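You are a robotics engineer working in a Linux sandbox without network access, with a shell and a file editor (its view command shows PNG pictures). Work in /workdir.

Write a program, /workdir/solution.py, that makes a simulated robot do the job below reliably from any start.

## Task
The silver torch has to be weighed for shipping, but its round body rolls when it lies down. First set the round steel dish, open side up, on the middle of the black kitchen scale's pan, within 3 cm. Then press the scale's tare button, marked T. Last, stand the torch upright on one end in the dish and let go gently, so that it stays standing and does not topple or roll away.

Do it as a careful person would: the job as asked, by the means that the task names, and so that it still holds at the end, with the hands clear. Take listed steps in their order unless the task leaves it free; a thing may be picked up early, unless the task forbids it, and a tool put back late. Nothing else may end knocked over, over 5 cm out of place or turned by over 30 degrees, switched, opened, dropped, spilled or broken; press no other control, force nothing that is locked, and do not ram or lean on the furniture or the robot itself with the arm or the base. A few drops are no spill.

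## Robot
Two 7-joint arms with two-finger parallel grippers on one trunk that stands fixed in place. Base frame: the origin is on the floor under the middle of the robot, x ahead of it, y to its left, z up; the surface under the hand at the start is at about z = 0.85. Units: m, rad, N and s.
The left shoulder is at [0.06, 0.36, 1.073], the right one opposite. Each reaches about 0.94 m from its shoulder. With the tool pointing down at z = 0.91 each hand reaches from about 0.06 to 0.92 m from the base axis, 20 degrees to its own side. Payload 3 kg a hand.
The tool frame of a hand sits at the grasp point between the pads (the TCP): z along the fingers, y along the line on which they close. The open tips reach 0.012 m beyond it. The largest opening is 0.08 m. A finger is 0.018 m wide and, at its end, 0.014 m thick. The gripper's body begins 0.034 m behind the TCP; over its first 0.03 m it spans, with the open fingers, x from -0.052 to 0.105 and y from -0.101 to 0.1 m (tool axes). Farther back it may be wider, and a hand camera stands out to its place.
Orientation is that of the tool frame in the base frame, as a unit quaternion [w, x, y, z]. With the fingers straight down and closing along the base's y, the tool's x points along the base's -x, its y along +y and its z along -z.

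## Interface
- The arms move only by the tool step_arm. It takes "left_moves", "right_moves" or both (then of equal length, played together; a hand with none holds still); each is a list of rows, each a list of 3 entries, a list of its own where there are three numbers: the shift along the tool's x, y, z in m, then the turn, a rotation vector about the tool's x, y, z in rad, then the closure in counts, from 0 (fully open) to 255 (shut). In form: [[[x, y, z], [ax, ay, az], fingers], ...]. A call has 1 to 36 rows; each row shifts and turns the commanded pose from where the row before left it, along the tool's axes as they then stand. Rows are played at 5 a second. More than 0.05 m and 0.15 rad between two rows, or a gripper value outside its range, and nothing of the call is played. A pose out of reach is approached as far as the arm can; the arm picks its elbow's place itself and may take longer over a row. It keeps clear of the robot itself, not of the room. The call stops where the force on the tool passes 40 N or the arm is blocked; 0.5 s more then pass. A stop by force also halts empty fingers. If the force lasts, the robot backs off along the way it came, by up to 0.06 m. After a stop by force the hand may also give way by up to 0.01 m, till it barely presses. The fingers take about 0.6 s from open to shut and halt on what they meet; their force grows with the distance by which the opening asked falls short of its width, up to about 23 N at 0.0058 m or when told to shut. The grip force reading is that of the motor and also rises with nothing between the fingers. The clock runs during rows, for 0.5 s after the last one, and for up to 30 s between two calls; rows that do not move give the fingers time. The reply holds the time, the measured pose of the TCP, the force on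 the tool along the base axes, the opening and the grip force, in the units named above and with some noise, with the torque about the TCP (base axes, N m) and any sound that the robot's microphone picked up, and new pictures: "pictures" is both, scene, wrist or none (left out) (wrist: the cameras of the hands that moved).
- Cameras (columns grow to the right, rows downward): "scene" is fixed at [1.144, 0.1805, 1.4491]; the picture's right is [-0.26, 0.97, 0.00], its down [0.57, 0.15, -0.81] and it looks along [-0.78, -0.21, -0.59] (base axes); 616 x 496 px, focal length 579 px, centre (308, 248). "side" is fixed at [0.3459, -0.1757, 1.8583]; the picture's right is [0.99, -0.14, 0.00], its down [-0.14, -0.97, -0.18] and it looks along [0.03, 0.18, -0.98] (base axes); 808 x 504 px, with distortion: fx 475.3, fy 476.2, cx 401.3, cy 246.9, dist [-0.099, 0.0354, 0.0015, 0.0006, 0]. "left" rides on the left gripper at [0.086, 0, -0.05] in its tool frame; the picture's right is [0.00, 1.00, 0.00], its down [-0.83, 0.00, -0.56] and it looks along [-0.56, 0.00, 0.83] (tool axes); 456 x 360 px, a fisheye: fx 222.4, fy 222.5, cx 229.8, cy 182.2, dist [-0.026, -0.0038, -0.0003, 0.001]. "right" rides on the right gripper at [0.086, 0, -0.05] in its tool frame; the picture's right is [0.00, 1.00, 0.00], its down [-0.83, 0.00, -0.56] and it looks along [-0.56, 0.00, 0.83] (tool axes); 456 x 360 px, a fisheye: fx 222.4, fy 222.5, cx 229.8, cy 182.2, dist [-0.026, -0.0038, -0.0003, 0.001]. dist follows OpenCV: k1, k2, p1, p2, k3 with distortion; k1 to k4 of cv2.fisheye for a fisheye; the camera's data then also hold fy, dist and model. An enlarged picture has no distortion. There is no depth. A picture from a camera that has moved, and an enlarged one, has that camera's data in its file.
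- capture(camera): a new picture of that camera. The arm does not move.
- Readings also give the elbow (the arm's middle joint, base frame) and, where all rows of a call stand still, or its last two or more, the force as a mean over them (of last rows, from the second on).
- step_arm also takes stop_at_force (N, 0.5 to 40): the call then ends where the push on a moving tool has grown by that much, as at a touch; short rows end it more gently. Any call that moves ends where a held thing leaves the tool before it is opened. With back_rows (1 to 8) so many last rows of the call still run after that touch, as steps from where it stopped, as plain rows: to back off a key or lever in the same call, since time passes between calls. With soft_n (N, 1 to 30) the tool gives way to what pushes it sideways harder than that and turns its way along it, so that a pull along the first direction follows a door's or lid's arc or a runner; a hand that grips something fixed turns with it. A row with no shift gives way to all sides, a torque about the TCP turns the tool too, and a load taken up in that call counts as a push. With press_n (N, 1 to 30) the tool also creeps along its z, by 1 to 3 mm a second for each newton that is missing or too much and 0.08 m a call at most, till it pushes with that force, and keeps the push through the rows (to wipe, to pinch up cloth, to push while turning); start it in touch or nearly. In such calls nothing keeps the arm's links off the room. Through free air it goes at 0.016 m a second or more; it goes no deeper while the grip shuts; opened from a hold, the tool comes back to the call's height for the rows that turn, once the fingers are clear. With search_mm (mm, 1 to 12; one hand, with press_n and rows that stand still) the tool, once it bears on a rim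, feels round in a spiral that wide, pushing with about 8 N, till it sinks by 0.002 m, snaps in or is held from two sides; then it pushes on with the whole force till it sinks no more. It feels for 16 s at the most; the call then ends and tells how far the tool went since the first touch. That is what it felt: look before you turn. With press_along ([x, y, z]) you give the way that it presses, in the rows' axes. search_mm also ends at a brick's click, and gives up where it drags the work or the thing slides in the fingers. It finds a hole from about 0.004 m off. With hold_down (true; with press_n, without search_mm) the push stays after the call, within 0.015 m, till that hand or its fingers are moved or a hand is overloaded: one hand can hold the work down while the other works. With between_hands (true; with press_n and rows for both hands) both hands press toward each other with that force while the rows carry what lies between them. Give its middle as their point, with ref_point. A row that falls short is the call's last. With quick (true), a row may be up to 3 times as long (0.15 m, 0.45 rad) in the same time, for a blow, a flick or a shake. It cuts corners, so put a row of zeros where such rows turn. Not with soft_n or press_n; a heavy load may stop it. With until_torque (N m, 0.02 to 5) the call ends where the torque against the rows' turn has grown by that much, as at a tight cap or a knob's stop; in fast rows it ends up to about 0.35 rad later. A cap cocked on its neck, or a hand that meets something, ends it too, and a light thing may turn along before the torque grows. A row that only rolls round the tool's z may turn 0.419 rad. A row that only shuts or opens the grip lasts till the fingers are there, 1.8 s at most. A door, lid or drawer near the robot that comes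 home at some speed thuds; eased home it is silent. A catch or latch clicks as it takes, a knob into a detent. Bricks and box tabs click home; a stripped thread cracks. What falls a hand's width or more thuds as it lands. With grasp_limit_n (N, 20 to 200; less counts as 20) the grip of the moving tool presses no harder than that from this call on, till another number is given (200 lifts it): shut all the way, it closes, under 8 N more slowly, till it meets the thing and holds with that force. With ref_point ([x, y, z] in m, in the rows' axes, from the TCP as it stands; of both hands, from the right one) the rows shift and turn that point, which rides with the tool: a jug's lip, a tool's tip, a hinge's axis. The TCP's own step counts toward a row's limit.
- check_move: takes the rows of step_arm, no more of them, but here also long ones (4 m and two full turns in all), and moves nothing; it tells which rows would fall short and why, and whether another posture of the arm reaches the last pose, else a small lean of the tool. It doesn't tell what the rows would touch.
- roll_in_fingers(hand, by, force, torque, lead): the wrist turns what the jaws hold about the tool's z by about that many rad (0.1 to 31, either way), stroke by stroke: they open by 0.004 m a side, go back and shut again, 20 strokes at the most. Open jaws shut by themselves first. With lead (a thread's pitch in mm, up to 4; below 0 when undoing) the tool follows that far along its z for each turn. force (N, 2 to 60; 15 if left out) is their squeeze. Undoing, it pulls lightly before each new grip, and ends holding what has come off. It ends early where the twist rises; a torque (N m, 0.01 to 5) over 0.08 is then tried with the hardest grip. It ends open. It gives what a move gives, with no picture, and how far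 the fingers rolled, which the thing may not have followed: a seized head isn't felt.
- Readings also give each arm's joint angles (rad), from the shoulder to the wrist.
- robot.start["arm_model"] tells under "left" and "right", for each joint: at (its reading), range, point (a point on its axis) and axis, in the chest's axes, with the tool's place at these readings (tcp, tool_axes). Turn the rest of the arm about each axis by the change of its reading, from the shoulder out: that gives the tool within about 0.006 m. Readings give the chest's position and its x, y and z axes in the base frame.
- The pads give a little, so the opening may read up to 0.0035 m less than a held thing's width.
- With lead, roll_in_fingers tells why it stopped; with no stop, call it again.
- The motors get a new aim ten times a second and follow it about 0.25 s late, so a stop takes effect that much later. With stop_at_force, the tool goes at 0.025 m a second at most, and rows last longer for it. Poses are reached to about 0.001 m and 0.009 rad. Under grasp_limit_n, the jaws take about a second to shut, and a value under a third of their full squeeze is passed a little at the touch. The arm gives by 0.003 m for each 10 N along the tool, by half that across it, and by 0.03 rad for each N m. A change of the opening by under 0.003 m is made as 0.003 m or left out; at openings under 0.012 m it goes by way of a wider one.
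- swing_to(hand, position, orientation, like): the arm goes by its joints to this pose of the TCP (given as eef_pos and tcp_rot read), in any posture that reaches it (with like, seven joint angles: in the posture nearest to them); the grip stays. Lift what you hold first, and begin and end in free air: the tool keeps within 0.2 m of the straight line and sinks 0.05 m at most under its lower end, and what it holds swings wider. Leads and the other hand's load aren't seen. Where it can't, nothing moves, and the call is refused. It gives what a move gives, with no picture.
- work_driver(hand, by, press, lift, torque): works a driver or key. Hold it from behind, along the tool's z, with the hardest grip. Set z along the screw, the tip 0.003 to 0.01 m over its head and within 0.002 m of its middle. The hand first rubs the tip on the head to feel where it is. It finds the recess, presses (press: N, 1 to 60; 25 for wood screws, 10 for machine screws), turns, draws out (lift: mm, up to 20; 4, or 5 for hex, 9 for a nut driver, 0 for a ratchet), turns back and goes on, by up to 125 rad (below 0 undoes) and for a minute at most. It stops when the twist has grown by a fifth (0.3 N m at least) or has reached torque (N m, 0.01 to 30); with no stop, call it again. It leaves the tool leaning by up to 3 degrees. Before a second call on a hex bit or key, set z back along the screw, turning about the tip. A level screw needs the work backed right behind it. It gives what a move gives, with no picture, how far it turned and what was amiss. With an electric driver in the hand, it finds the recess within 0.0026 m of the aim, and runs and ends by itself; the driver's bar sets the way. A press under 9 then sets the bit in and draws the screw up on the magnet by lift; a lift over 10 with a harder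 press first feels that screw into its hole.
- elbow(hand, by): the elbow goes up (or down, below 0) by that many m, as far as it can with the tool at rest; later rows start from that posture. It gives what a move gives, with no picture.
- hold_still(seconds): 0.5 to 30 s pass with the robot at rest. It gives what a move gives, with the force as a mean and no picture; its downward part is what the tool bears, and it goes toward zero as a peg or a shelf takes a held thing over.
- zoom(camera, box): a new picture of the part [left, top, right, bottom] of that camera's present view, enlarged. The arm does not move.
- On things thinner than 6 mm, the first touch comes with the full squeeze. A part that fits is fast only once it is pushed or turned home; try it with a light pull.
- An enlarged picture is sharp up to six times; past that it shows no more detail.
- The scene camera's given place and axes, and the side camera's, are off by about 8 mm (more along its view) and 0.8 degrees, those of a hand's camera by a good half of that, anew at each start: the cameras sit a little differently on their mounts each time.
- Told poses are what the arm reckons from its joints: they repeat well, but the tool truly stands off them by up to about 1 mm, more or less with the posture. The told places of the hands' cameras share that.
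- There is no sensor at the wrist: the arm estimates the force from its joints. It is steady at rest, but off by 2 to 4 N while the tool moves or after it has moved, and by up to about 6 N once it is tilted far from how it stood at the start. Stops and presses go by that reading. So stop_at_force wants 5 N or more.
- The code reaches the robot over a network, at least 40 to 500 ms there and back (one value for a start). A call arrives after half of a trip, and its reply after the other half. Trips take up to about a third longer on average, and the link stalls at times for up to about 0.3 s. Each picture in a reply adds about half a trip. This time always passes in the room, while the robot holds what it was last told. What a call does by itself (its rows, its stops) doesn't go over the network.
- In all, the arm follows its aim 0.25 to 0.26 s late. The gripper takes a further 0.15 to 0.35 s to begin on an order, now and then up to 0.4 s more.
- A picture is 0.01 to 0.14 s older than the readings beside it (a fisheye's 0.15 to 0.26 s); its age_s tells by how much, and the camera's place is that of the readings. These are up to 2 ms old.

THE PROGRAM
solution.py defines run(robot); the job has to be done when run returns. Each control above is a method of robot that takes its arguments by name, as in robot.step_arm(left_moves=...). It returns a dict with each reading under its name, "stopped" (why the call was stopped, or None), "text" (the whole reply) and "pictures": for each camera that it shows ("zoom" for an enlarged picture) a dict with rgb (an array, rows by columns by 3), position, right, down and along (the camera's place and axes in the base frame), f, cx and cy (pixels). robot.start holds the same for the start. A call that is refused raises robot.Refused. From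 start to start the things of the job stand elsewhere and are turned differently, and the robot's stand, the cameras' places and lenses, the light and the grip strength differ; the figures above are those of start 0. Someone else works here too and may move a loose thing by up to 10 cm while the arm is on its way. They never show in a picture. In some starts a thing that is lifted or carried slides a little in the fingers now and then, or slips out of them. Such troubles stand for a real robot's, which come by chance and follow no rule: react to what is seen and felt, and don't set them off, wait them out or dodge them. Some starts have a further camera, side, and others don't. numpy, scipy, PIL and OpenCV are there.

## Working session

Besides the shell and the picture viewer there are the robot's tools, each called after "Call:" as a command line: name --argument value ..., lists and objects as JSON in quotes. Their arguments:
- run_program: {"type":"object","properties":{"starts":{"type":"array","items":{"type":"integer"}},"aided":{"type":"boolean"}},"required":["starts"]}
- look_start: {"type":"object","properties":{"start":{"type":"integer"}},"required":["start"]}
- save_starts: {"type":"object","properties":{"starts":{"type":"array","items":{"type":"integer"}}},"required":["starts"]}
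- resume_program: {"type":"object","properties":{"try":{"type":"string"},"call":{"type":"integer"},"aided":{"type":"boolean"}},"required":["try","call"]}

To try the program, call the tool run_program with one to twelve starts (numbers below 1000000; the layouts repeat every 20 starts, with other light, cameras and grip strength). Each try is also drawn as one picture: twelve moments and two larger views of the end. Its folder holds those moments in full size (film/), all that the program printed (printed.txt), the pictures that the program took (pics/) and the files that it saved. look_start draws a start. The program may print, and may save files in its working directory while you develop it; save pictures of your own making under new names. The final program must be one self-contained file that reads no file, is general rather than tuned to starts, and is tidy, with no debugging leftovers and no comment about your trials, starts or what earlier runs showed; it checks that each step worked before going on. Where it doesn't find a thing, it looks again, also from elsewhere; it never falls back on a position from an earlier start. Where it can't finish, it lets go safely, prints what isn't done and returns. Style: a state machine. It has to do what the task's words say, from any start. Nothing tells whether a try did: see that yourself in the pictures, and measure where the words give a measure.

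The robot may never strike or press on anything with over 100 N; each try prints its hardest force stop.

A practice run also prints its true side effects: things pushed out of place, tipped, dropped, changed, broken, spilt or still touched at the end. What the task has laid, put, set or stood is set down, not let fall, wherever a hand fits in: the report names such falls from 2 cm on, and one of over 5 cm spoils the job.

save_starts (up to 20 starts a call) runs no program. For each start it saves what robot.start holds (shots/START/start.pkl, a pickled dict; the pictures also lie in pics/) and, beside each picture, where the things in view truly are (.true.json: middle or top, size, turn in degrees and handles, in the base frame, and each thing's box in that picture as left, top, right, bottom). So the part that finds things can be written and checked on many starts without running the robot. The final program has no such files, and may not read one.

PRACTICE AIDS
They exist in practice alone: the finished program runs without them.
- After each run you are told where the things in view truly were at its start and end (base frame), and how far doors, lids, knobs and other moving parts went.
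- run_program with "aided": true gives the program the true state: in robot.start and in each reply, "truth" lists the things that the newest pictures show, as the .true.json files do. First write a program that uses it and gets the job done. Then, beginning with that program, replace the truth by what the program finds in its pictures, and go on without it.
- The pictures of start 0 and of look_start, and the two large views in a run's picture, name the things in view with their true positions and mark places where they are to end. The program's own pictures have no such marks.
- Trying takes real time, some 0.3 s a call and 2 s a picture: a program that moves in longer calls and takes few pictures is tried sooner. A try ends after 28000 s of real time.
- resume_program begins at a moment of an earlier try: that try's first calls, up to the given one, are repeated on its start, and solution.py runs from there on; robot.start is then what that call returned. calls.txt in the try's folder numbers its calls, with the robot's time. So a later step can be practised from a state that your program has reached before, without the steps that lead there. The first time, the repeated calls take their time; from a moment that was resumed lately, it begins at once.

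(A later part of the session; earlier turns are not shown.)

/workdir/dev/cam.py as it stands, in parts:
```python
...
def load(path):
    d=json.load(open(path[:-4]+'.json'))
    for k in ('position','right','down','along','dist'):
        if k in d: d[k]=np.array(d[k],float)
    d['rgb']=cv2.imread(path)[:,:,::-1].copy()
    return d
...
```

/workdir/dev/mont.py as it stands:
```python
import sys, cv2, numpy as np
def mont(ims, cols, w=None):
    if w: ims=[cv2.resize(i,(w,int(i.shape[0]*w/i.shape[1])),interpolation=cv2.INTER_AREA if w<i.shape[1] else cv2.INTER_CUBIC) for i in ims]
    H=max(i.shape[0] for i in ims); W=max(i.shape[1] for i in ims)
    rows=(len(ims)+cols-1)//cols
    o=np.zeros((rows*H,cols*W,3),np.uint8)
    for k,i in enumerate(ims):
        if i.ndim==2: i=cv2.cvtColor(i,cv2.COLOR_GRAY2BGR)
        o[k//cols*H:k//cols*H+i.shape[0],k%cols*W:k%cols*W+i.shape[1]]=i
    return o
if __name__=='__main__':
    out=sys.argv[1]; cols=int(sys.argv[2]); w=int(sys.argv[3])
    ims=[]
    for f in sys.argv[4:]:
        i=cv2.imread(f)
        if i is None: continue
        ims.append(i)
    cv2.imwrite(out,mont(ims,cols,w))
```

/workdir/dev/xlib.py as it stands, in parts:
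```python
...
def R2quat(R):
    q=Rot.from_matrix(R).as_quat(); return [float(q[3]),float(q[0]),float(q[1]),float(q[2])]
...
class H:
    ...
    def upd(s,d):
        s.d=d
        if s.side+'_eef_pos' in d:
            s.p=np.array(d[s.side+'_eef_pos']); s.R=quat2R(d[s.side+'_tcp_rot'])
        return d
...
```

```bash
cd /workdir; cut -c1-330 runs/005_start14/printed.txt | sed -e 's/the commanded pose.*got//' -e 's/  */ /g' | head -60
```

```text
right go [ 0.45 -0.3 1.15] err [ 0.0003 -0.0001 -0.0004] [-0.004 -0.004 0. ] F [1.2, 0.9, -0.3] w 0.08 stop None q [0.194, -0.522, -0.037, 2.384, -0.016, 1.274, 0.168]
left go [0.558 0.262 0.961] err [-0.0002 0.0002 0.0002] [0.001 0.0003 0.002 ] F [-0.3, -0.9, -1.1] w 0.0395 stop None q [0.096, 0.03, 0.028, 2.356, 0.456, 0.771, -0.209]
 truth steel parts dish ([0.528, 0.193, 0.871], -175.0, 0, [0.85, 0.892])
left go [0.528 0.2714 0.919 ] err [-0.0004 0. -0.0002] [ 0.001 -0.002 0.0003] F [0.9, -0.9, -0.3] w 0.0395 stop None q [0.094, 0.037, 0.031, 2.477, 0.527, 0.654, -0.3]
left go [0.528 0.259 0.881] err [ 0.0005 -0.0002 -0.0002] [-0.001 0.0003 0.002 ] F [0.6, 0.3, 0.4] w 0.0395 stop None q [0.11, 0.136, 0.058, 2.471, 0.592, 0.562, -0.344]
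left fingers 255 0.0027 34.0 [3.0, -1.7, 1.2] [-0.33, -0.14, 0.2] None
 truth steel parts dish ([0.525, 0.191, 0.872], -179.0, 1, [0.849, 0.895])
left go [0.528 0.259 0.921] err [-0.0015 0.0002 -0.0015] [-0.0111 0.0039 -0.0006] F [0.0, -0.6, -4.5] w 0.0027 stop None q [0.112, 0.035, 0.045, 2.477, 0.51, 0.648, -0.257]
 truth steel parts dish ([0.521, 0.192, 0.908], -180.0, 2, [0.883, 0.933])
left go [0.778 0.197 0.921] err [ 0.0002 -0.0012 0.0009] [0.0033 0.0009 0.0059] F [0.1, 0.3, -4.1] w 0.0027 stop None q [0.138, 0.721, 0.031, 1.417, 0.354, 0.984, -0.04]
 truth steel parts dish ([0.773, 0.129, 0.911], -180.0, 2, [0.887, 0.935])
left go [0.778 0.197 0.894] err [-0.0004 0.0002 0.0054] [ 0.0112 0.0056 -0.0029] F [1.1, 1.2, -2.5] w 0.0027 stop stopped in row 14 (left hand): the force on the tool changed by as much as was asked; q [0.133, 0.75, 0.037, 1.424, 0.365, 0.951, -0.051]
 truth steel parts dish ([0.772, 0.13, 0.89], -180.0, 1, [0.867, 0.912])
left fingers 130 0.0397 0.1 [1.0, 0.9, -0.6] [-0.13, -0.01, 0.12] None
left go [0.7777 0.2121 0.9471] err [-0.0004 0.0003 -0.0005] [0.001 0. 0. ] F [0.8, -0.1, -1.2] w 0.0397 stop None q [0.119, 0.677, 0.026, 1.424, 0.349, 1.023, -0.042]
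left go [0.677 0.07 0.969] err [ 0.001 0.0011 -0.0003] [-0.002 -0.006 -0.002] F [1.1, 0.2, -1.7] w 0.0 stop None q [0.483, 0.503, -0.052, 1.63, 0.024, 1.005, 0.426]
 truth steel parts dish ([0.772, 0.13, 0.889], -180.0, 0, [0.868, 0.91])
left go [0.677 0.07 0.893] err [-0.0006 -0.0015 0.0018] [0.004 0.004 0. ] F [0.4, 0.0, -0.8] w 0.0 stop None q [0.475, 0.604, -0.04, 1.667, 0.035, 0.873, 0.419]
left go [0.677 0.07 0.874] err [-0.0001 -0.0005 0.0079] [0.006 0.002 0. ] F [-0.6, 1.1, 1.6] w 0.0 stop stopped in row 19 (left hand): the force on the tool changed by as much as was asked; q [0.469, 0.625, -0.037, 1.67, 0.038, 0.846, 0.414]
, [-0.0001, 0.0001, 1.0]]
heard: click
stopped in row 19 (left hand): the force on the tool changed by as much as was asked; 
{'name': 'kitchen scale tare button', 'centre': [0.677, 0.07, 0.868], 'handles': [[0.677, 0.07, 0.87]], 'moves': 'slides', 'axis': [0.0, 0.0, -1.0], 'now': 0.0006, 'shut_open': [0.0, 0.002]}
left go [0.697 0.1 0.969] err [-0.0002 -0.0005 -0.002 ] [-0.006 -0.002 0. ] F [-0.6, -0.1, -0.3] w 0.0 stop None q [0.435, 0.527, -0.054, 1.595, 0.024, 1.023, 0.375]
left go [0.5 0.48 1.15] err [ 0.0003 -0.0001 0.0008] [ 0.0015 -0.0055 0.0028] F [0.6, 0.3, -1.9] w 0.0 stop None q [0.093, -0.344, -0.318, 2.211, -0.105, 1.26, -1.227]
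right go [ 0.474 -0.276 1.072] err [-0.0003 -0.0001 0.0003] [-0.005 0.0033 -0.0013] F [0.2, 0.1, 0.4] w 0.061 stop None q [0.55, -0.398, -0.325, 2.461, -0.147, 1.07, -1.663]
right go [ 0.474 -0.276 0.952] err [ 0.0002 0.0003 -0.0005] [-0.001 -0.0026 0.0013] F [1.0, 0.2, 0.7] w 0.061 stop None q [0.899, -0.236, -0.717, 2.616, -0.241, 0.723, -3.58]
 truth torch ([0.474, -0.276, 0.872], -133.0, 0, [0.85, 0.894])
right go [ 0.4822 -0.2672 0.909 ] err [-0.0007 -0.0002 0. ] [ 0.0029 0.0034 -0.0031] F [1.6, -0.2, 0.0] w 0.061 stop None q [1.168, -0.096, -0.97, 2.62, -0.14, 0.579, -3.649]
right go [ 0.4822 -0.2672 0.869 ] err [ 0.0011 -0.0002 0.0007] [-0.0002 -0.0045 0.0058] F [0.7, 0.2, 0.5] w 0.061 stop None q [2.098, -0.182, -1.939, 2.608, -0.368, 0.499, -3.477]
right fingers 255 0.0291 33.9 [0.7, 0.1, 0.4] [0.06, 0.01, 0.05] None
{'stopped': None, 'text': 'right hand would fall short: row 6 (row 6: joint 1, 5 at its end (1 is at the shoulder); short by 0.107 m and 0.017 rad; another posture of the arm reaches the last pose)', 'right hand would fall short': 'row 6 (row 6: joint 1, 5 at its end (1 is at the shoulder); short by 0.107 m and 0.017 rad; anothe
right go [ 0.4822 -0.2672 0.909 ] err [-0.001 0.0007 0.0001] [ 0.0008 -0.0018 -0.0031] F [0.8, 0.1, -2.8] w 0.0291 stop None q [1.473, -0.178, -1.293, 2.611, -0.307, 0.604, -3.526]
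right go [ 0.5101 -0.1431 0.9095] err [ 0.0001 -0.0002 -0.0001] [-0.0011 0.0039 0.0026] F [1.1, -0.6, -1.1] w 0.0291 stop None q [2.44, -0.279, -2.009, 2.381, -0.412, 0.677, -2.939]
right go [ 0.538 -0.019 0.91 ] err [-0.0007 0.0002 0. ] [ 0.0025 -0.0037 -0.003 ] F [1.2, -0.9, -1.8] w 0.0291 stop None q [2.744, -0.656, -2.047, 2.03, -0.744, 0.925, -2.304]
right go [ 0.538 -0.019 0.97 ] err [ 0.0008 -0.0002 0. ] [-0.002 0.0052 -0.002 ] F [1.3, 0.5, -4.5] w 0.0291 stop None q [2.508, -0.412, -1.883, 2.3, -1.861, 0.531, -1.304]
right go [ 0.538 -0.019 1.02 ] err [-0.0001 -0.0005 -0.0002] [ 0.002 -0.0028 0.0004] F [2.8, 0.1, -6.4] w 0.0291 stop None q [2.543, -0.319, -1.808, 2.51, -2.672, 1.201, -0.522]
right go [0.778 0.131 1.02 ] err [-0.0904 -0.0577 0.0006] [-0.0036 -0.0112 0.0015] F [1.8, 0.3, -5.8] w 0.0291 stop None q [2.855, -0.913, -2.025, 1.901, -2.855, 1.108, -0.948]
 truth torch ([0.685, 0.072, 1.008], 160.0, 90, [0.925, 1.092])
right go [0.6876 0.0733 0.9906] err [-0.0005 -0.0007 0.0242] [-0.0038 -0.0126 0.0017] F [2.2, 0.0, -5.3] w 0.0291 stop None q [2.859, -0.918, -2.032, 1.902, -2.864, 1.115, -0.942]
right go [0.6871 0.0726 0.9848] err [-0.0012 -0.0017 0.0248] [-0.0122 -0.0242 0.0003] F [3.0, 0.9, -5.8] w 0.0291 stop None q [2.859, -0.922, -2.033, 1.909, -2.852, 1.121, -0.946]
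 truth torch ([0.683, 0.07, 0.997], -179.0, 89, [0.913, 1.081])
right fingers 0 0.0798 0.1 [3.0, 1.2, -3.9] [0.23, -0.49, 0.1] None
right go [0.6087 0.0503 1.0096] err [-0.0003 0.0002 -0.0003] [-0.0024 -0.0008 0.0044] F [1.6, -1.0, -3.3] w 0.0798 stop None q [2.747, -0.798, -1.946, 2.201, -2.829, 1.278, -0.859]
right go [0.6084 0.0505 1.1093] err [-0.0006 0.0005 -0. ] [-0.0036 0.0024 -0.0032] F [2.8, 0.5, -4.4] w 0.0798 stop None q [2.578, -0.665, -1.726, 2.178, -2.667, 1.136, -0.951]
 truth torch ([0.673, 0.067, 0.951], 26.0, 93, [0.866, 1.036])
```

```bash
cd /workdir; cat > dev/kin.py <<'E'
import numpy as np, pickle
from scipy.spatial.transform import Rotation as Rot
DOWN=np.diag([-1.,1,-1])
def rv(v): return Rot.from_rotvec(v).as_matrix()
def Rz(a): return rv([0,0,a])
def Ry(a): return rv([0,a,0])
class Kin:
    def __init__(s,start,side):
        m=start['arm_model'][side]; c=np.array(start['chest position']); A=np.array(start['chest axes']).T
        s.at=np.array(m['at']); s.lo,s.hi=np.array(m['range']).T
        s.pt=c+np.array(m['point'])@A.T; s.ax=np.array(m['axis'])@A.T; s.ax/=np.linalg.norm(s.ax,axis=1)[:,None]
        s.tcp=c+A@m['tcp']; s.R=Rot.from_matrix(A@np.array(m['tool_axes']).T).as_matrix()
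        s.K=np.array([np.cross(np.eye(3),a) for a in s.ax]); s.K2=s.K@s.K
    def fk(s,q):
        q=np.atleast_2d(q); n=len(q); d=q-s.at
        R=np.tile(np.eye(3),(n,1,1)); t=np.zeros((n,3)); P=np.empty((n,7,3)); A=np.empty((n,7,3))
        for j in range(7):
            P[:,j]=R@s.pt[j]+t; A[:,j]=R@s.ax[j]
            R=R@(np.eye(3)+np.sin(d[:,j,None,None])*s.K[j]+(1-np.cos(d[:,j,None,None]))*s.K2[j])
            t=P[:,j]-R@s.pt[j]
        return R@s.tcp+t,R@s.R,P,A
    def ik(s,q,p,R,it=60,margin=0.0):
        q=np.array(np.atleast_2d(q),float)
        for i in range(it):
            x,Q,P,A=s.fk(q)
            e=np.concatenate([p-x,0.3*Rot.from_matrix(R@Q.transpose(0,2,1)).as_rotvec()],1)
            J=np.concatenate([np.cross(A,x[:,None]-P),0.3*A],2).transpose(0,2,1)
            dq=(J.transpose(0,2,1)@np.linalg.solve(J@J.transpose(0,2,1)+1e-4*np.eye(6),e[...,None]))[...,0]
            dq/=np.maximum(1,np.abs(dq).max(1)/0.3)[:,None]
            q=np.clip(q+dq,s.lo+margin,s.hi-margin)
        return q,np.linalg.norm(e,axis=1)
E
cat > /tmp/a.py <<'E'
import sys; sys.path.insert(0,'/workdir/dev')
from kin import *
np.set_printoptions(precision=2,suppress=True,linewidth=150)
st=pickle.load(open('/workdir/shots/0/start.pkl','rb'))
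K=Kin(st,'right')
x,Q,P,A=K.fk([2.855, -0.913, -2.025, 1.901, -2.855, 1.108, -0.948]); print(np.round(x*1000),Q,P)
rng=np.random.default_rng(0)
for side in ['right']:
  K=Kin(st,side)
  for pan in [(0.628,0.081),(0.778,0.131)]:
    for tilt in [0,15,30]:
      print(side,pan,'tilt',tilt)
      for b in [-30,-10,10,30,50,70,90,110]:
        R=Rz(np.pi+np.radians(b))@Ry(np.pi/2-np.radians(tilt))@DOWN
        q0=rng.uniform(K.lo,K.hi,(400,7)); q0[:,0]=rng.uniform(-1.2,1.8,400); q0[:,2]=rng.uniform(-1.5,1.5,400)
        q,e=K.ik(q0,np.array([*pan,0.99]),R); q=q[(e<1e-3)&(np.abs(q[:,2])<1.6)]
        if not len(q): print('  ',b,'none'); continue
        x,Q,P,A=K.fk(q); m=np.minimum(q-K.lo,K.hi-q).min(1); m[P[:,3,2]<1.12]-=1; m[P[:,5,2]<0.975]-=1
        i=m.argmax(); print('  ',b,'margin %.2f'%m[i],q[i],'elbow',P[i,3],'wrist',P[i,5])
E
python3 /tmp/a.py
```

```text
[[ 687.   73. 1019.]] [[[ 0.02  0.26  0.97]
  [ 0.   -0.97  0.26]
  [ 1.   -0.   -0.02]]] [[[ 0.06 -0.36  1.07]
  [ 0.06 -0.36  1.07]
  [ 0.3  -0.43  1.27]
  [ 0.34 -0.37  1.24]
  [ 0.51 -0.05  1.07]
  [ 0.51 -0.05  1.07]
  [ 0.59  0.05  1.02]]]
right (0.628, 0.081) tilt 0
   -30 margin 1.01 [ 0.94  0.72  0.01  1.61 -1.65  1.5  -0.81] elbow [ 0.22 -0.14  1.26] wrist [0.42 0.13 1.05]
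   -10 margin 1.08 [ 1.36  0.65 -0.57  1.84 -1.78  1.   -0.58] elbow [ 0.16 -0.13  1.28] wrist [0.42 0.07 1.06]
   10 margin 0.65 [ 1.63  0.76 -0.97  1.92 -2.21  0.67 -0.1 ] elbow [ 0.11 -0.1   1.27] wrist [0.43 0.04 1.08]
   30 margin 0.03 [ 1.65  0.78 -1.02  1.99 -2.83  0.76  0.43] elbow [ 0.11 -0.1   1.27] wrist [0.43 0.01 1.07]
   50 margin 0.16 [-0.38  0.85  1.08  1.96  2.7   0.68 -0.41] elbow [ 0.33 -0.39  1.25] wrist [ 0.52 -0.1   1.07]
   70 margin 0.84 [-0.39  0.88  1.09  1.89  2.02  0.58  0.14] elbow [ 0.34 -0.4   1.24] wrist [ 0.55 -0.11  1.08]
   90 margin 1.10 [0.12 0.63 0.37 1.81 1.76 1.14 0.65] elbow [ 0.3  -0.3   1.28] wrist [ 0.57 -0.13  1.06]
   110 margin 0.96 [ 0.37  0.76 -0.    1.54  1.59  1.55  0.84] elbow [ 0.32 -0.26  1.24] wrist [ 0.64 -0.14  1.05]
right (0.628, 0.081) tilt 15
   -30 margin 1.09 [ 0.91  0.64 -0.    1.63 -1.45  1.3  -0.91] elbow [ 0.22 -0.16  1.28] wrist [0.43 0.11 1.1 ]
   -10 margin 1.20 [ 1.15  0.53 -0.38  1.84 -1.67  0.85 -0.79] elbow [ 0.18 -0.17  1.31] wrist [0.44 0.05 1.1 ]
   10 margin 0.73 [ 1.59  0.73 -1.02  1.84 -2.13  0.31 -0.24] elbow [ 0.13 -0.12  1.28] wrist [0.46 0.03 1.13]
   30 margin 0.08 [-0.25  0.69  1.    1.96 -2.78  0.67 -0.82] elbow [ 0.31 -0.35  1.29] wrist [ 0.5  -0.07  1.1 ]
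   50 margin 0.19 [ 1.21  0.49 -0.61  1.95  2.68  0.64  0.6 ] elbow [ 0.18 -0.18  1.32] wrist [ 0.47 -0.03  1.11]
   70 margin 0.92 [-0.27  0.73  1.01  1.85  1.93  0.35  0.4 ] elbow [ 0.31 -0.36  1.28] wrist [ 0.53 -0.08  1.12]
   90 margin 1.20 [0.33 0.53 0.17 1.81 1.65 0.99 0.83] elbow [ 0.27 -0.27  1.3 ] wrist [ 0.56 -0.1   1.1 ]
   110 margin 1.05 [ 0.42  0.68 -0.01  1.56  1.4   1.37  0.93] elbow [ 0.3  -0.26  1.27] wrist [ 0.63 -0.12  1.09]
right (0.628, 0.081) tilt 30
   -30 margin 1.15 [ 0.87  0.58 -0.02  1.63 -1.22  1.12 -1.07] elbow [ 0.22 -0.18  1.29] wrist [0.45 0.09 1.13]
   -10 margin 1.22 [ 0.58  0.47  0.23  1.82 -1.57  0.86 -1.06] elbow [ 0.23 -0.23  1.32] wrist [0.46 0.03 1.13]
   10 margin 1.01 [ 0.71  0.42 -0.04  1.87 -1.86  0.44 -0.98] elbow [ 0.22 -0.23  1.33] wrist [ 0.49 -0.02  1.14]
   30 margin 0.55 [-0.27  0.72  1.01  1.88 -2.31  0.47 -1.27] elbow [ 0.31 -0.36  1.28] wrist [ 0.53 -0.07  1.12]
   50 margin 0.61 [ 1.32  0.54 -0.69  1.86  2.25  0.4   1.06] elbow [ 0.17 -0.16  1.31] wrist [0.47 0.01 1.13]
   70 margin 1.07 [0.57 0.43 0.06 1.87 1.76 0.5  1.  ] elbow [ 0.23 -0.24  1.33] wrist [ 0.51 -0.04  1.13]
   90 margin 1.02 [ 0.87  0.52 -0.41  1.78  1.58  1.    1.06] elbow [ 0.23 -0.21  1.31] wrist [ 0.55 -0.08  1.13]
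   110 margin 1.06 [ 0.81  0.67 -0.48  1.56  1.41  1.38  1.02] elbow [ 0.26 -0.2   1.28] wrist [ 0.61 -0.09  1.13]
right (0.778, 0.131) tilt 0
   -30 none
   -10 margin 0.73 [ 0.73  1.    0.02  1.13 -1.97  1.03 -0.91] elbow [ 0.29 -0.15  1.18] wrist [0.56 0.1  1.04]
   10 margin 0.72 [ 1.05  1.   -0.62  1.22 -2.11  0.52 -0.39] elbow [ 0.25 -0.12  1.19] wrist [0.58 0.06 1.07]
   30 margin 0.02 [ 1.23  1.17 -0.96  1.21 -2.85  0.44  0.59] elbow [ 0.23 -0.09  1.15] wrist [0.57 0.07 1.06]
   50 margin 0.53 [-0.03  1.2   1.02  1.15  2.33  0.31 -0.16] elbow [ 0.37 -0.3   1.15] wrist [ 0.66 -0.04  1.08]
   70 margin 0.79 [0.43 0.94 0.11 1.21 2.07 0.86 0.77] elbow [ 0.33 -0.23  1.19] wrist [ 0.65 -0.04  1.05]
   90 margin 0.59 [ 0.43  1.13 -0.03  0.91  1.79  1.21  1.07] elbow [ 0.35 -0.23  1.13] wrist [ 0.7  -0.08  1.03]
   110 none
right (0.778, 0.131) tilt 15
   -30 margin -0.66 [ 0.92  1.39 -0.54  0.44 -0.83  1.18 -1.46] elbow [ 0.29 -0.13  1.06] wrist [0.56 0.15 1.05]
   -10 margin 0.78 [ 0.69  0.95  0.04  1.12 -1.68  0.86 -1.14] elbow [ 0.29 -0.16  1.19] wrist [0.58 0.09 1.08]
   10 margin 0.85 [ 0.64  0.88 -0.04  1.2  -2.01  0.47 -0.93] elbow [ 0.3  -0.19  1.21] wrist [0.61 0.03 1.09]
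   30 margin 0.21 [ 0.12  1.04  0.7   1.14 -2.65  0.31 -1.04] elbow [ 0.36 -0.27  1.18] wrist [ 0.65 -0.03  1.09]
   50 margin 0.71 [0.33 0.97 0.48 1.09 2.15 0.15 0.54] elbow [ 0.33 -0.23  1.19] wrist [0.63 0.02 1.12]
   70 margin 0.83 [ 0.55  0.9  -0.03  1.19  1.82  0.7   1.07] elbow [ 0.32 -0.21  1.2 ] wrist [ 0.64 -0.02  1.08]
   90 margin 0.65 [0.44 1.07 0.01 0.91 1.49 1.07 1.23] elbow [ 0.35 -0.23  1.15] wrist [ 0.7  -0.06  1.07]
   110 none
right (0.778, 0.131) tilt 30
   -30 none
   -10 margin 0.78 [ 0.7   0.94 -0.03  1.07 -1.24  0.75 -1.46] elbow [ 0.29 -0.17  1.19] wrist [0.59 0.08 1.1 ]
   10 margin 0.85 [ 0.6   0.88 -0.02  1.19 -1.4   0.35 -1.52] elbow [ 0.31 -0.19  1.21] wrist [0.62 0.01 1.1 ]
   30 margin 0.74 [ 0.24  0.99  0.45  1.15 -1.67  0.16 -1.81] elbow [ 0.35 -0.25  1.19] wrist [ 0.66 -0.04  1.08]
   50 margin 0.59 [ 0.04  1.13  0.75  1.25 -0.96  0.02 -2.97] elbow [ 0.37 -0.29  1.15] wrist [ 0.65 -0.05  1.02]
   70 margin 0.62 [ 0.74  0.92 -0.32  1.15  1.57  0.71  1.46] elbow [ 0.3  -0.18  1.2 ] wrist [ 0.64 -0.    1.1 ]
   90 margin 0.63 [ 0.64  1.1  -0.39  0.84  1.49  1.13  1.44] elbow [ 0.33 -0.2   1.15] wrist [ 0.69 -0.04  1.1 ]
   110 none
```

```bash
cd /workdir; cat > solution.py <<'E'
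import sys; sys.path.insert(0,'/workdir/dev')
from xlib import *
from kin import Kin
import io, contextlib
np.set_printoptions(precision=2,suppress=True,linewidth=150)
def run(robot):
    s=robot.start
    L=H(robot,'left'); R=H(robot,'right'); K=Kin(s,'right'); log=[]
    def q(): return np.array(R.d['right_joint angles'])
    def go(p,Q):
        qs=q()[None]; rvv=Rot.from_matrix(Q@R.R.T).as_rotvec()
        for t in np.linspace(0,1,21)[1:]:
            qs,e=K.ik(qs,R.p+t*(np.array(p)-R.p),Rot.from_rotvec(t*rvv).as_matrix()@R.R,it=4)
        R.go(p,Q); log.append(f'step {q()} minnorm {qs[0]} err {np.linalg.norm(R.p-p):.3f} {R.d["stopped"]}')
    def swing(p,Q,seed):
        qs,e=K.ik(seed,np.array(p),Q); t=R.d['time_s']; q0=q()
        try:
            d=R.upd(robot.swing_to(hand='right',position=[float(v) for v in p],orientation=R2quat(Q),like=qs[0].tolist()))
            log.append(f'swing {q()} want {qs[0]} maxdq {np.abs(qs[0]-q0).max():.2f} dt {d["time_s"]-t:.1f} err {np.linalg.norm(R.p-p):.4f} {d["stopped"]} | '+' '.join(l for l in d['text'].split('\n') if not l.startswith(('left_','right_','chest','time'))))
        except robot.Refused as e: log.append('refused '+str(e))
    with contextlib.redirect_stdout(io.StringIO()):
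        L.go([0.45,0.5,1.15],DOWN)
        go([0.42,-0.29,0.95],Rz(-1.2)@DOWN)
        st=np.array([0.44,0.0,0.95]); ye=np.pi-np.radians(15)
        go([0.43,-0.15,0.95],Rz(0.9)@DOWN)
        go(st,Rz(ye)@DOWN)
        go(st+[0,0.03,0.03],Rz(ye)@Ry(np.pi/4)@DOWN)
        go(st+[0,0.06,0.06],Rz(ye)@Ry(np.pi/2)@DOWN)
        go([0.678,0.181,1.03],Rz(ye)@Ry(np.pi/2)@DOWN)
        robot.capture(camera='scene'); robot.capture(camera='side')
        go([0.678,0.181,0.99],Rz(ye)@Ry(np.pi/2)@DOWN)
        go([0.6,0.2,1.1],Rz(ye)@Ry(np.pi/2)@DOWN)
        swing([0.45,0.0,1.1],Rz(ye)@DOWN,[0.7,0,0,2.3,0,0.8,-2.2])
        swing([0.42,-0.29,0.97],Rz(-1.2)@DOWN,[0.2,0,0,2.3,0,0.8,1.4])
        swing([0.42,-0.29,0.91],Rz(-1.2)@DOWN,q())
        swing(st+[0,0,-0.04],Rz(ye)@DOWN,[0.7,0,0,2.3,0,0.8,-2.2])
        swing(st+[0,0.06,0.06],Rz(ye)@Ry(np.pi/2)@DOWN,[1.2,0.3,-0.4,2.2,-1.7,1.1,-0.6])
        swing([0.678,0.181,1.03],Rz(ye)@Ry(np.pi/2)@DOWN,q())
        go([0.678,0.181,0.99],Rz(ye)@Ry(np.pi/2)@DOWN)
        go([0.6,0.2,0.99],Rz(ye)@Ry(np.pi/2)@DOWN)
    print('\n'.join(log))
E
```

```text
(no output)
```

Call:
run_program --starts '[11]'

```text
start 11: the program ran to its end; ended at 50 s after 19 calls; force stops 0; side effects: none; picture: runs/006_start11/film.png
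truly, at the start (base frame, m): steel parts dish middle [0.389, 0.084, 0.871], turned 90.0 degrees; kitchen scale pan top [0.678, 0.181, 0.868], turned -87.0 degrees; kitchen scale tare button middle [0.577, 0.12, 0.869], slid to -0.0 (shut 0.0, open 0.002); torch middle [0.44, -0.209, 0.872], turned 77.0 degrees; parts dish top [0.389, 0.084, 0.864], turned 90.0 degrees; lid middle [0.59, -0.41, 1.06], turned -70.0 degrees; pen middle [0.64, 0.32, 0.855], turned -10.0 degrees; kitchen scale middle [0.66, 0.18, 0.859], turned -87.0 degrees; water bottle middle [0.59, -0.41, 0.956], turned -70.0 degrees; index card middle [0.58, -0.27, 0.851], turned -85.0 degrees; grey laptop right key middle [0.675, 0.473, 0.873], slid to -0.0 (shut 0.0, open 0.002); ink pad middle [0.64, -0.09, 0.858], turned -94.0 degrees; rubber stamp middle [0.58, 0.01, 0.889], turned -82.0 degrees; grey laptop end key middle [0.693, 0.473, 0.873], slid to -0.0 (shut 0.0, open 0.002); grey laptop down key middle [0.675, 0.491, 0.873], slid to -0.0 (shut 0.0, open 0.002); grey laptop pgdn key middle [0.71, 0.473, 0.873], slid to -0.0 (shut 0.0, open 0.002)
truly, at the end (base frame, m): steel parts dish middle [0.392, 0.056, 0.871], turned 91.0 degrees; kitchen scale pan top [0.678, 0.181, 0.868], turned -87.0 degrees; kitchen scale tare button middle [0.577, 0.12, 0.869], slid to -0.0 (shut 0.0, open 0.002); torch middle [0.44, -0.209, 0.872], turned 77.0 degrees; parts dish top [0.392, 0.056, 0.864], turned 91.0 degrees; kitchen scale middle [0.66, 0.18, 0.859], turned -87.0 degrees; pen middle [0.64, 0.32, 0.855], turned -10.0 degrees; rubber stamp middle [0.58, 0.01, 0.889], turned -82.0 degrees; grey laptop right key middle [0.675, 0.473, 0.873], slid to -0.0 (shut 0.0, open 0.002); demo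 flyer middle [0.435, 0.57, 0.85], its own corners [[0.351, 0.473, 0.85], [0.498, 0.458, 0.85], [0.52, 0.667, 0.85], [0.373, 0.682, 0.85]], 100% lying open; grey laptop end key middle [0.693, 0.473, 0.873], slid to -0.0 (shut 0.0, open 0.002); grey laptop pgdn key middle [0.71, 0.473, 0.873], slid to -0.0 (shut 0.0, open 0.002); ink pad middle [0.64, -0.09, 0.858], turned -94.0 degrees; grey laptop down key middle [0.675, 0.491, 0.873], slid to -0.0 (shut 0.0, open 0.002); grey laptop pgup key middle [0.728, 0.473, 0.873], slid to -0.0 (shut 0.0, open 0.002); grey laptop home key middle [0.746, 0.474, 0.873], slid to -0.0 (shut 0.0, open 0.002)
truly, parts that move: kitchen scale tare button slides from 0 (shut) to 2 (open) mm: -0 at the start, -0 to -0 on the way, -0 at the end; grey laptop right key slides from 0 (shut) to 2 (open) mm: -0 at the start, -0 to -0 on the way, -0 at the end; grey laptop end key slides from 0 (shut) to 2 (open) mm: -0 at the start, -0 to -0 on the way, -0 at the end; grey laptop down key slides from 0 (shut) to 2 (open) mm: -0 at the start, -0 to -0 on the way, -0 at the end; grey laptop pgdn key slides from 0 (shut) to 2 (open) mm: -0 at the start, -0 to -0 on the way, -0 at the end; grey laptop up key slides from 0 (shut) to 2 (open) mm: -0 at the start, -0 to -0 on the way, -0 at the end; grey laptop left key slides from 0 (shut) to 2 (open) mm: -0 at the start, -0 to -0 on the way, -0 at the end; grey laptop ctrl key slides from 0 (shut) to 2 (open) mm: -0 at the start, -0 to -0 on the way, -0 at the end
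step [-0.01 -0.36  0.22  2.79  0.11  0.7   1.31] minnorm [-0.   -0.36  0.21  2.79  0.11  0.7   1.31] err 0.000 None
step [ 0.4  -0.17  0.12  2.61  0.04  0.7  -0.41] minnorm [ 0.41 -0.17  0.11  2.61  0.03  0.7  -0.41] err 0.000 None
step [ 0.55  0.1   0.21  2.29 -0.04  0.76 -2.09] minnorm [ 0.56  0.1   0.2   2.29 -0.03  0.76 -2.1 ] err 0.001 None
step [ 0.72  0.07  0.23  2.33 -1.17  0.82 -1.04] minnorm [ 0.73  0.07  0.23  2.32 -1.16  0.82 -1.06] err 0.001 None
step [ 0.93  0.3   0.28  2.25 -1.71  1.57 -0.61] minnorm [ 0.94  0.31  0.27  2.24 -1.71  1.57 -0.61] err 0.001 None
step [ 0.82  0.86  0.15  1.3  -1.89  1.32 -0.97] minnorm [ 0.81  0.86  0.17  1.3  -1.89  1.31 -0.98] err 0.002 None
step [ 0.83  0.92  0.14  1.28 -1.89  1.31 -0.94] minnorm [ 0.83  0.92  0.15  1.28 -1.9   1.32 -0.93] err 0.001 None
step [ 0.9   0.66  0.18  1.47 -1.8   1.41 -1.02] minnorm [ 0.89  0.66  0.2   1.46 -1.81  1.41 -1.02] err 0.001 None
swing [ 0.67 -0.07  0.07  2.08  0.01  1.13 -2.14] want [ 0.72 -0.07  0.02  2.08  0.    1.14 -2.14] maxdq 1.80 dt 3.5 err 0.0003 None | 
swing [ 0.2  -0.4  -0.01  2.77  0.    0.77  1.39] want [ 0.2  -0.4  -0.    2.77 -0.    0.77  1.39] maxdq 3.54 dt 5.9 err 0.0006 None | 
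swing [ 0.19 -0.24 -0.    2.82  0.01  0.56  1.38] want [ 0.2  -0.24 -0.    2.82 -0.    0.56  1.39] maxdq 0.21 dt 1.5 err 0.0004 None | 
swing [ 0.63  0.17  0.12  2.31 -0.04  0.66 -2.09] want [ 0.73  0.17  0.03  2.31 -0.01  0.66 -2.12] maxdq 3.50 dt 5.7 err 0.0005 None | 
swing [ 1.38  0.3  -0.2   2.24 -1.64  1.46 -0.59] want [ 1.44  0.3  -0.26  2.24 -1.62  1.44 -0.6 ] maxdq 1.59 dt 3.3 err 0.0004 None | 
swing [ 1.08  0.87 -0.24  1.29 -1.64  1.15 -0.95] want [ 1.09  0.87 -0.26  1.29 -1.63  1.14 -0.95] maxdq 0.96 dt 2.6 err 0.0002 None | 
step [ 1.08  0.94 -0.24  1.27 -1.64  1.15 -0.9 ] minnorm [ 1.08  0.93 -0.24  1.27 -1.64  1.15 -0.9 ] err 0.000 None
step [ 1.19  0.83 -0.22  1.44 -1.62  1.26 -0.85] minnorm [ 1.19  0.84 -0.22  1.43 -1.62  1.27 -0.86] err 0.001 None
```

```bash
cd /workdir; cat runs/006_start11/printed.txt | head -8; python3 dev/mont.py dev/m1.png 2 700 runs/006_start11/pics/0{0[1-9],1?}_s*.png
```

```text
step [-0.01 -0.36  0.22  2.79  0.11  0.7   1.31] minnorm [-0.   -0.36  0.21  2.79  0.11  0.7   1.31] err 0.000 None
step [ 0.4  -0.17  0.12  2.61  0.04  0.7  -0.41] minnorm [ 0.41 -0.17  0.11  2.61  0.03  0.7  -0.41] err 0.000 None
step [ 0.55  0.1   0.21  2.29 -0.04  0.76 -2.09] minnorm [ 0.56  0.1   0.2   2.29 -0.03  0.76 -2.1 ] err 0.001 None
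step [ 0.72  0.07  0.23  2.33 -1.17  0.82 -1.04] minnorm [ 0.73  0.07  0.23  2.32 -1.16  0.82 -1.06] err 0.001 None
step [ 0.93  0.3   0.28  2.25 -1.71  1.57 -0.61] minnorm [ 0.94  0.31  0.27  2.24 -1.71  1.57 -0.61] err 0.001 None
step [ 0.82  0.86  0.15  1.3  -1.89  1.32 -0.97] minnorm [ 0.81  0.86  0.17  1.3  -1.89  1.31 -0.98] err 0.002 None
step [ 0.83  0.92  0.14  1.28 -1.89  1.31 -0.94] minnorm [ 0.83  0.92  0.15  1.28 -1.9   1.32 -0.93] err 0.001 None
step [ 0.9   0.66  0.18  1.47 -1.8   1.41 -1.02] minnorm [ 0.89  0.66  0.2   1.46 -1.81  1.41 -1.02] err 0.001 None[ WARN:0@0.010] global loadsave.cpp:275 findDecoder imread_('runs/006_start11/pics/00[1-9]_s*.png'): can't open/read file: check file path/integrity
```

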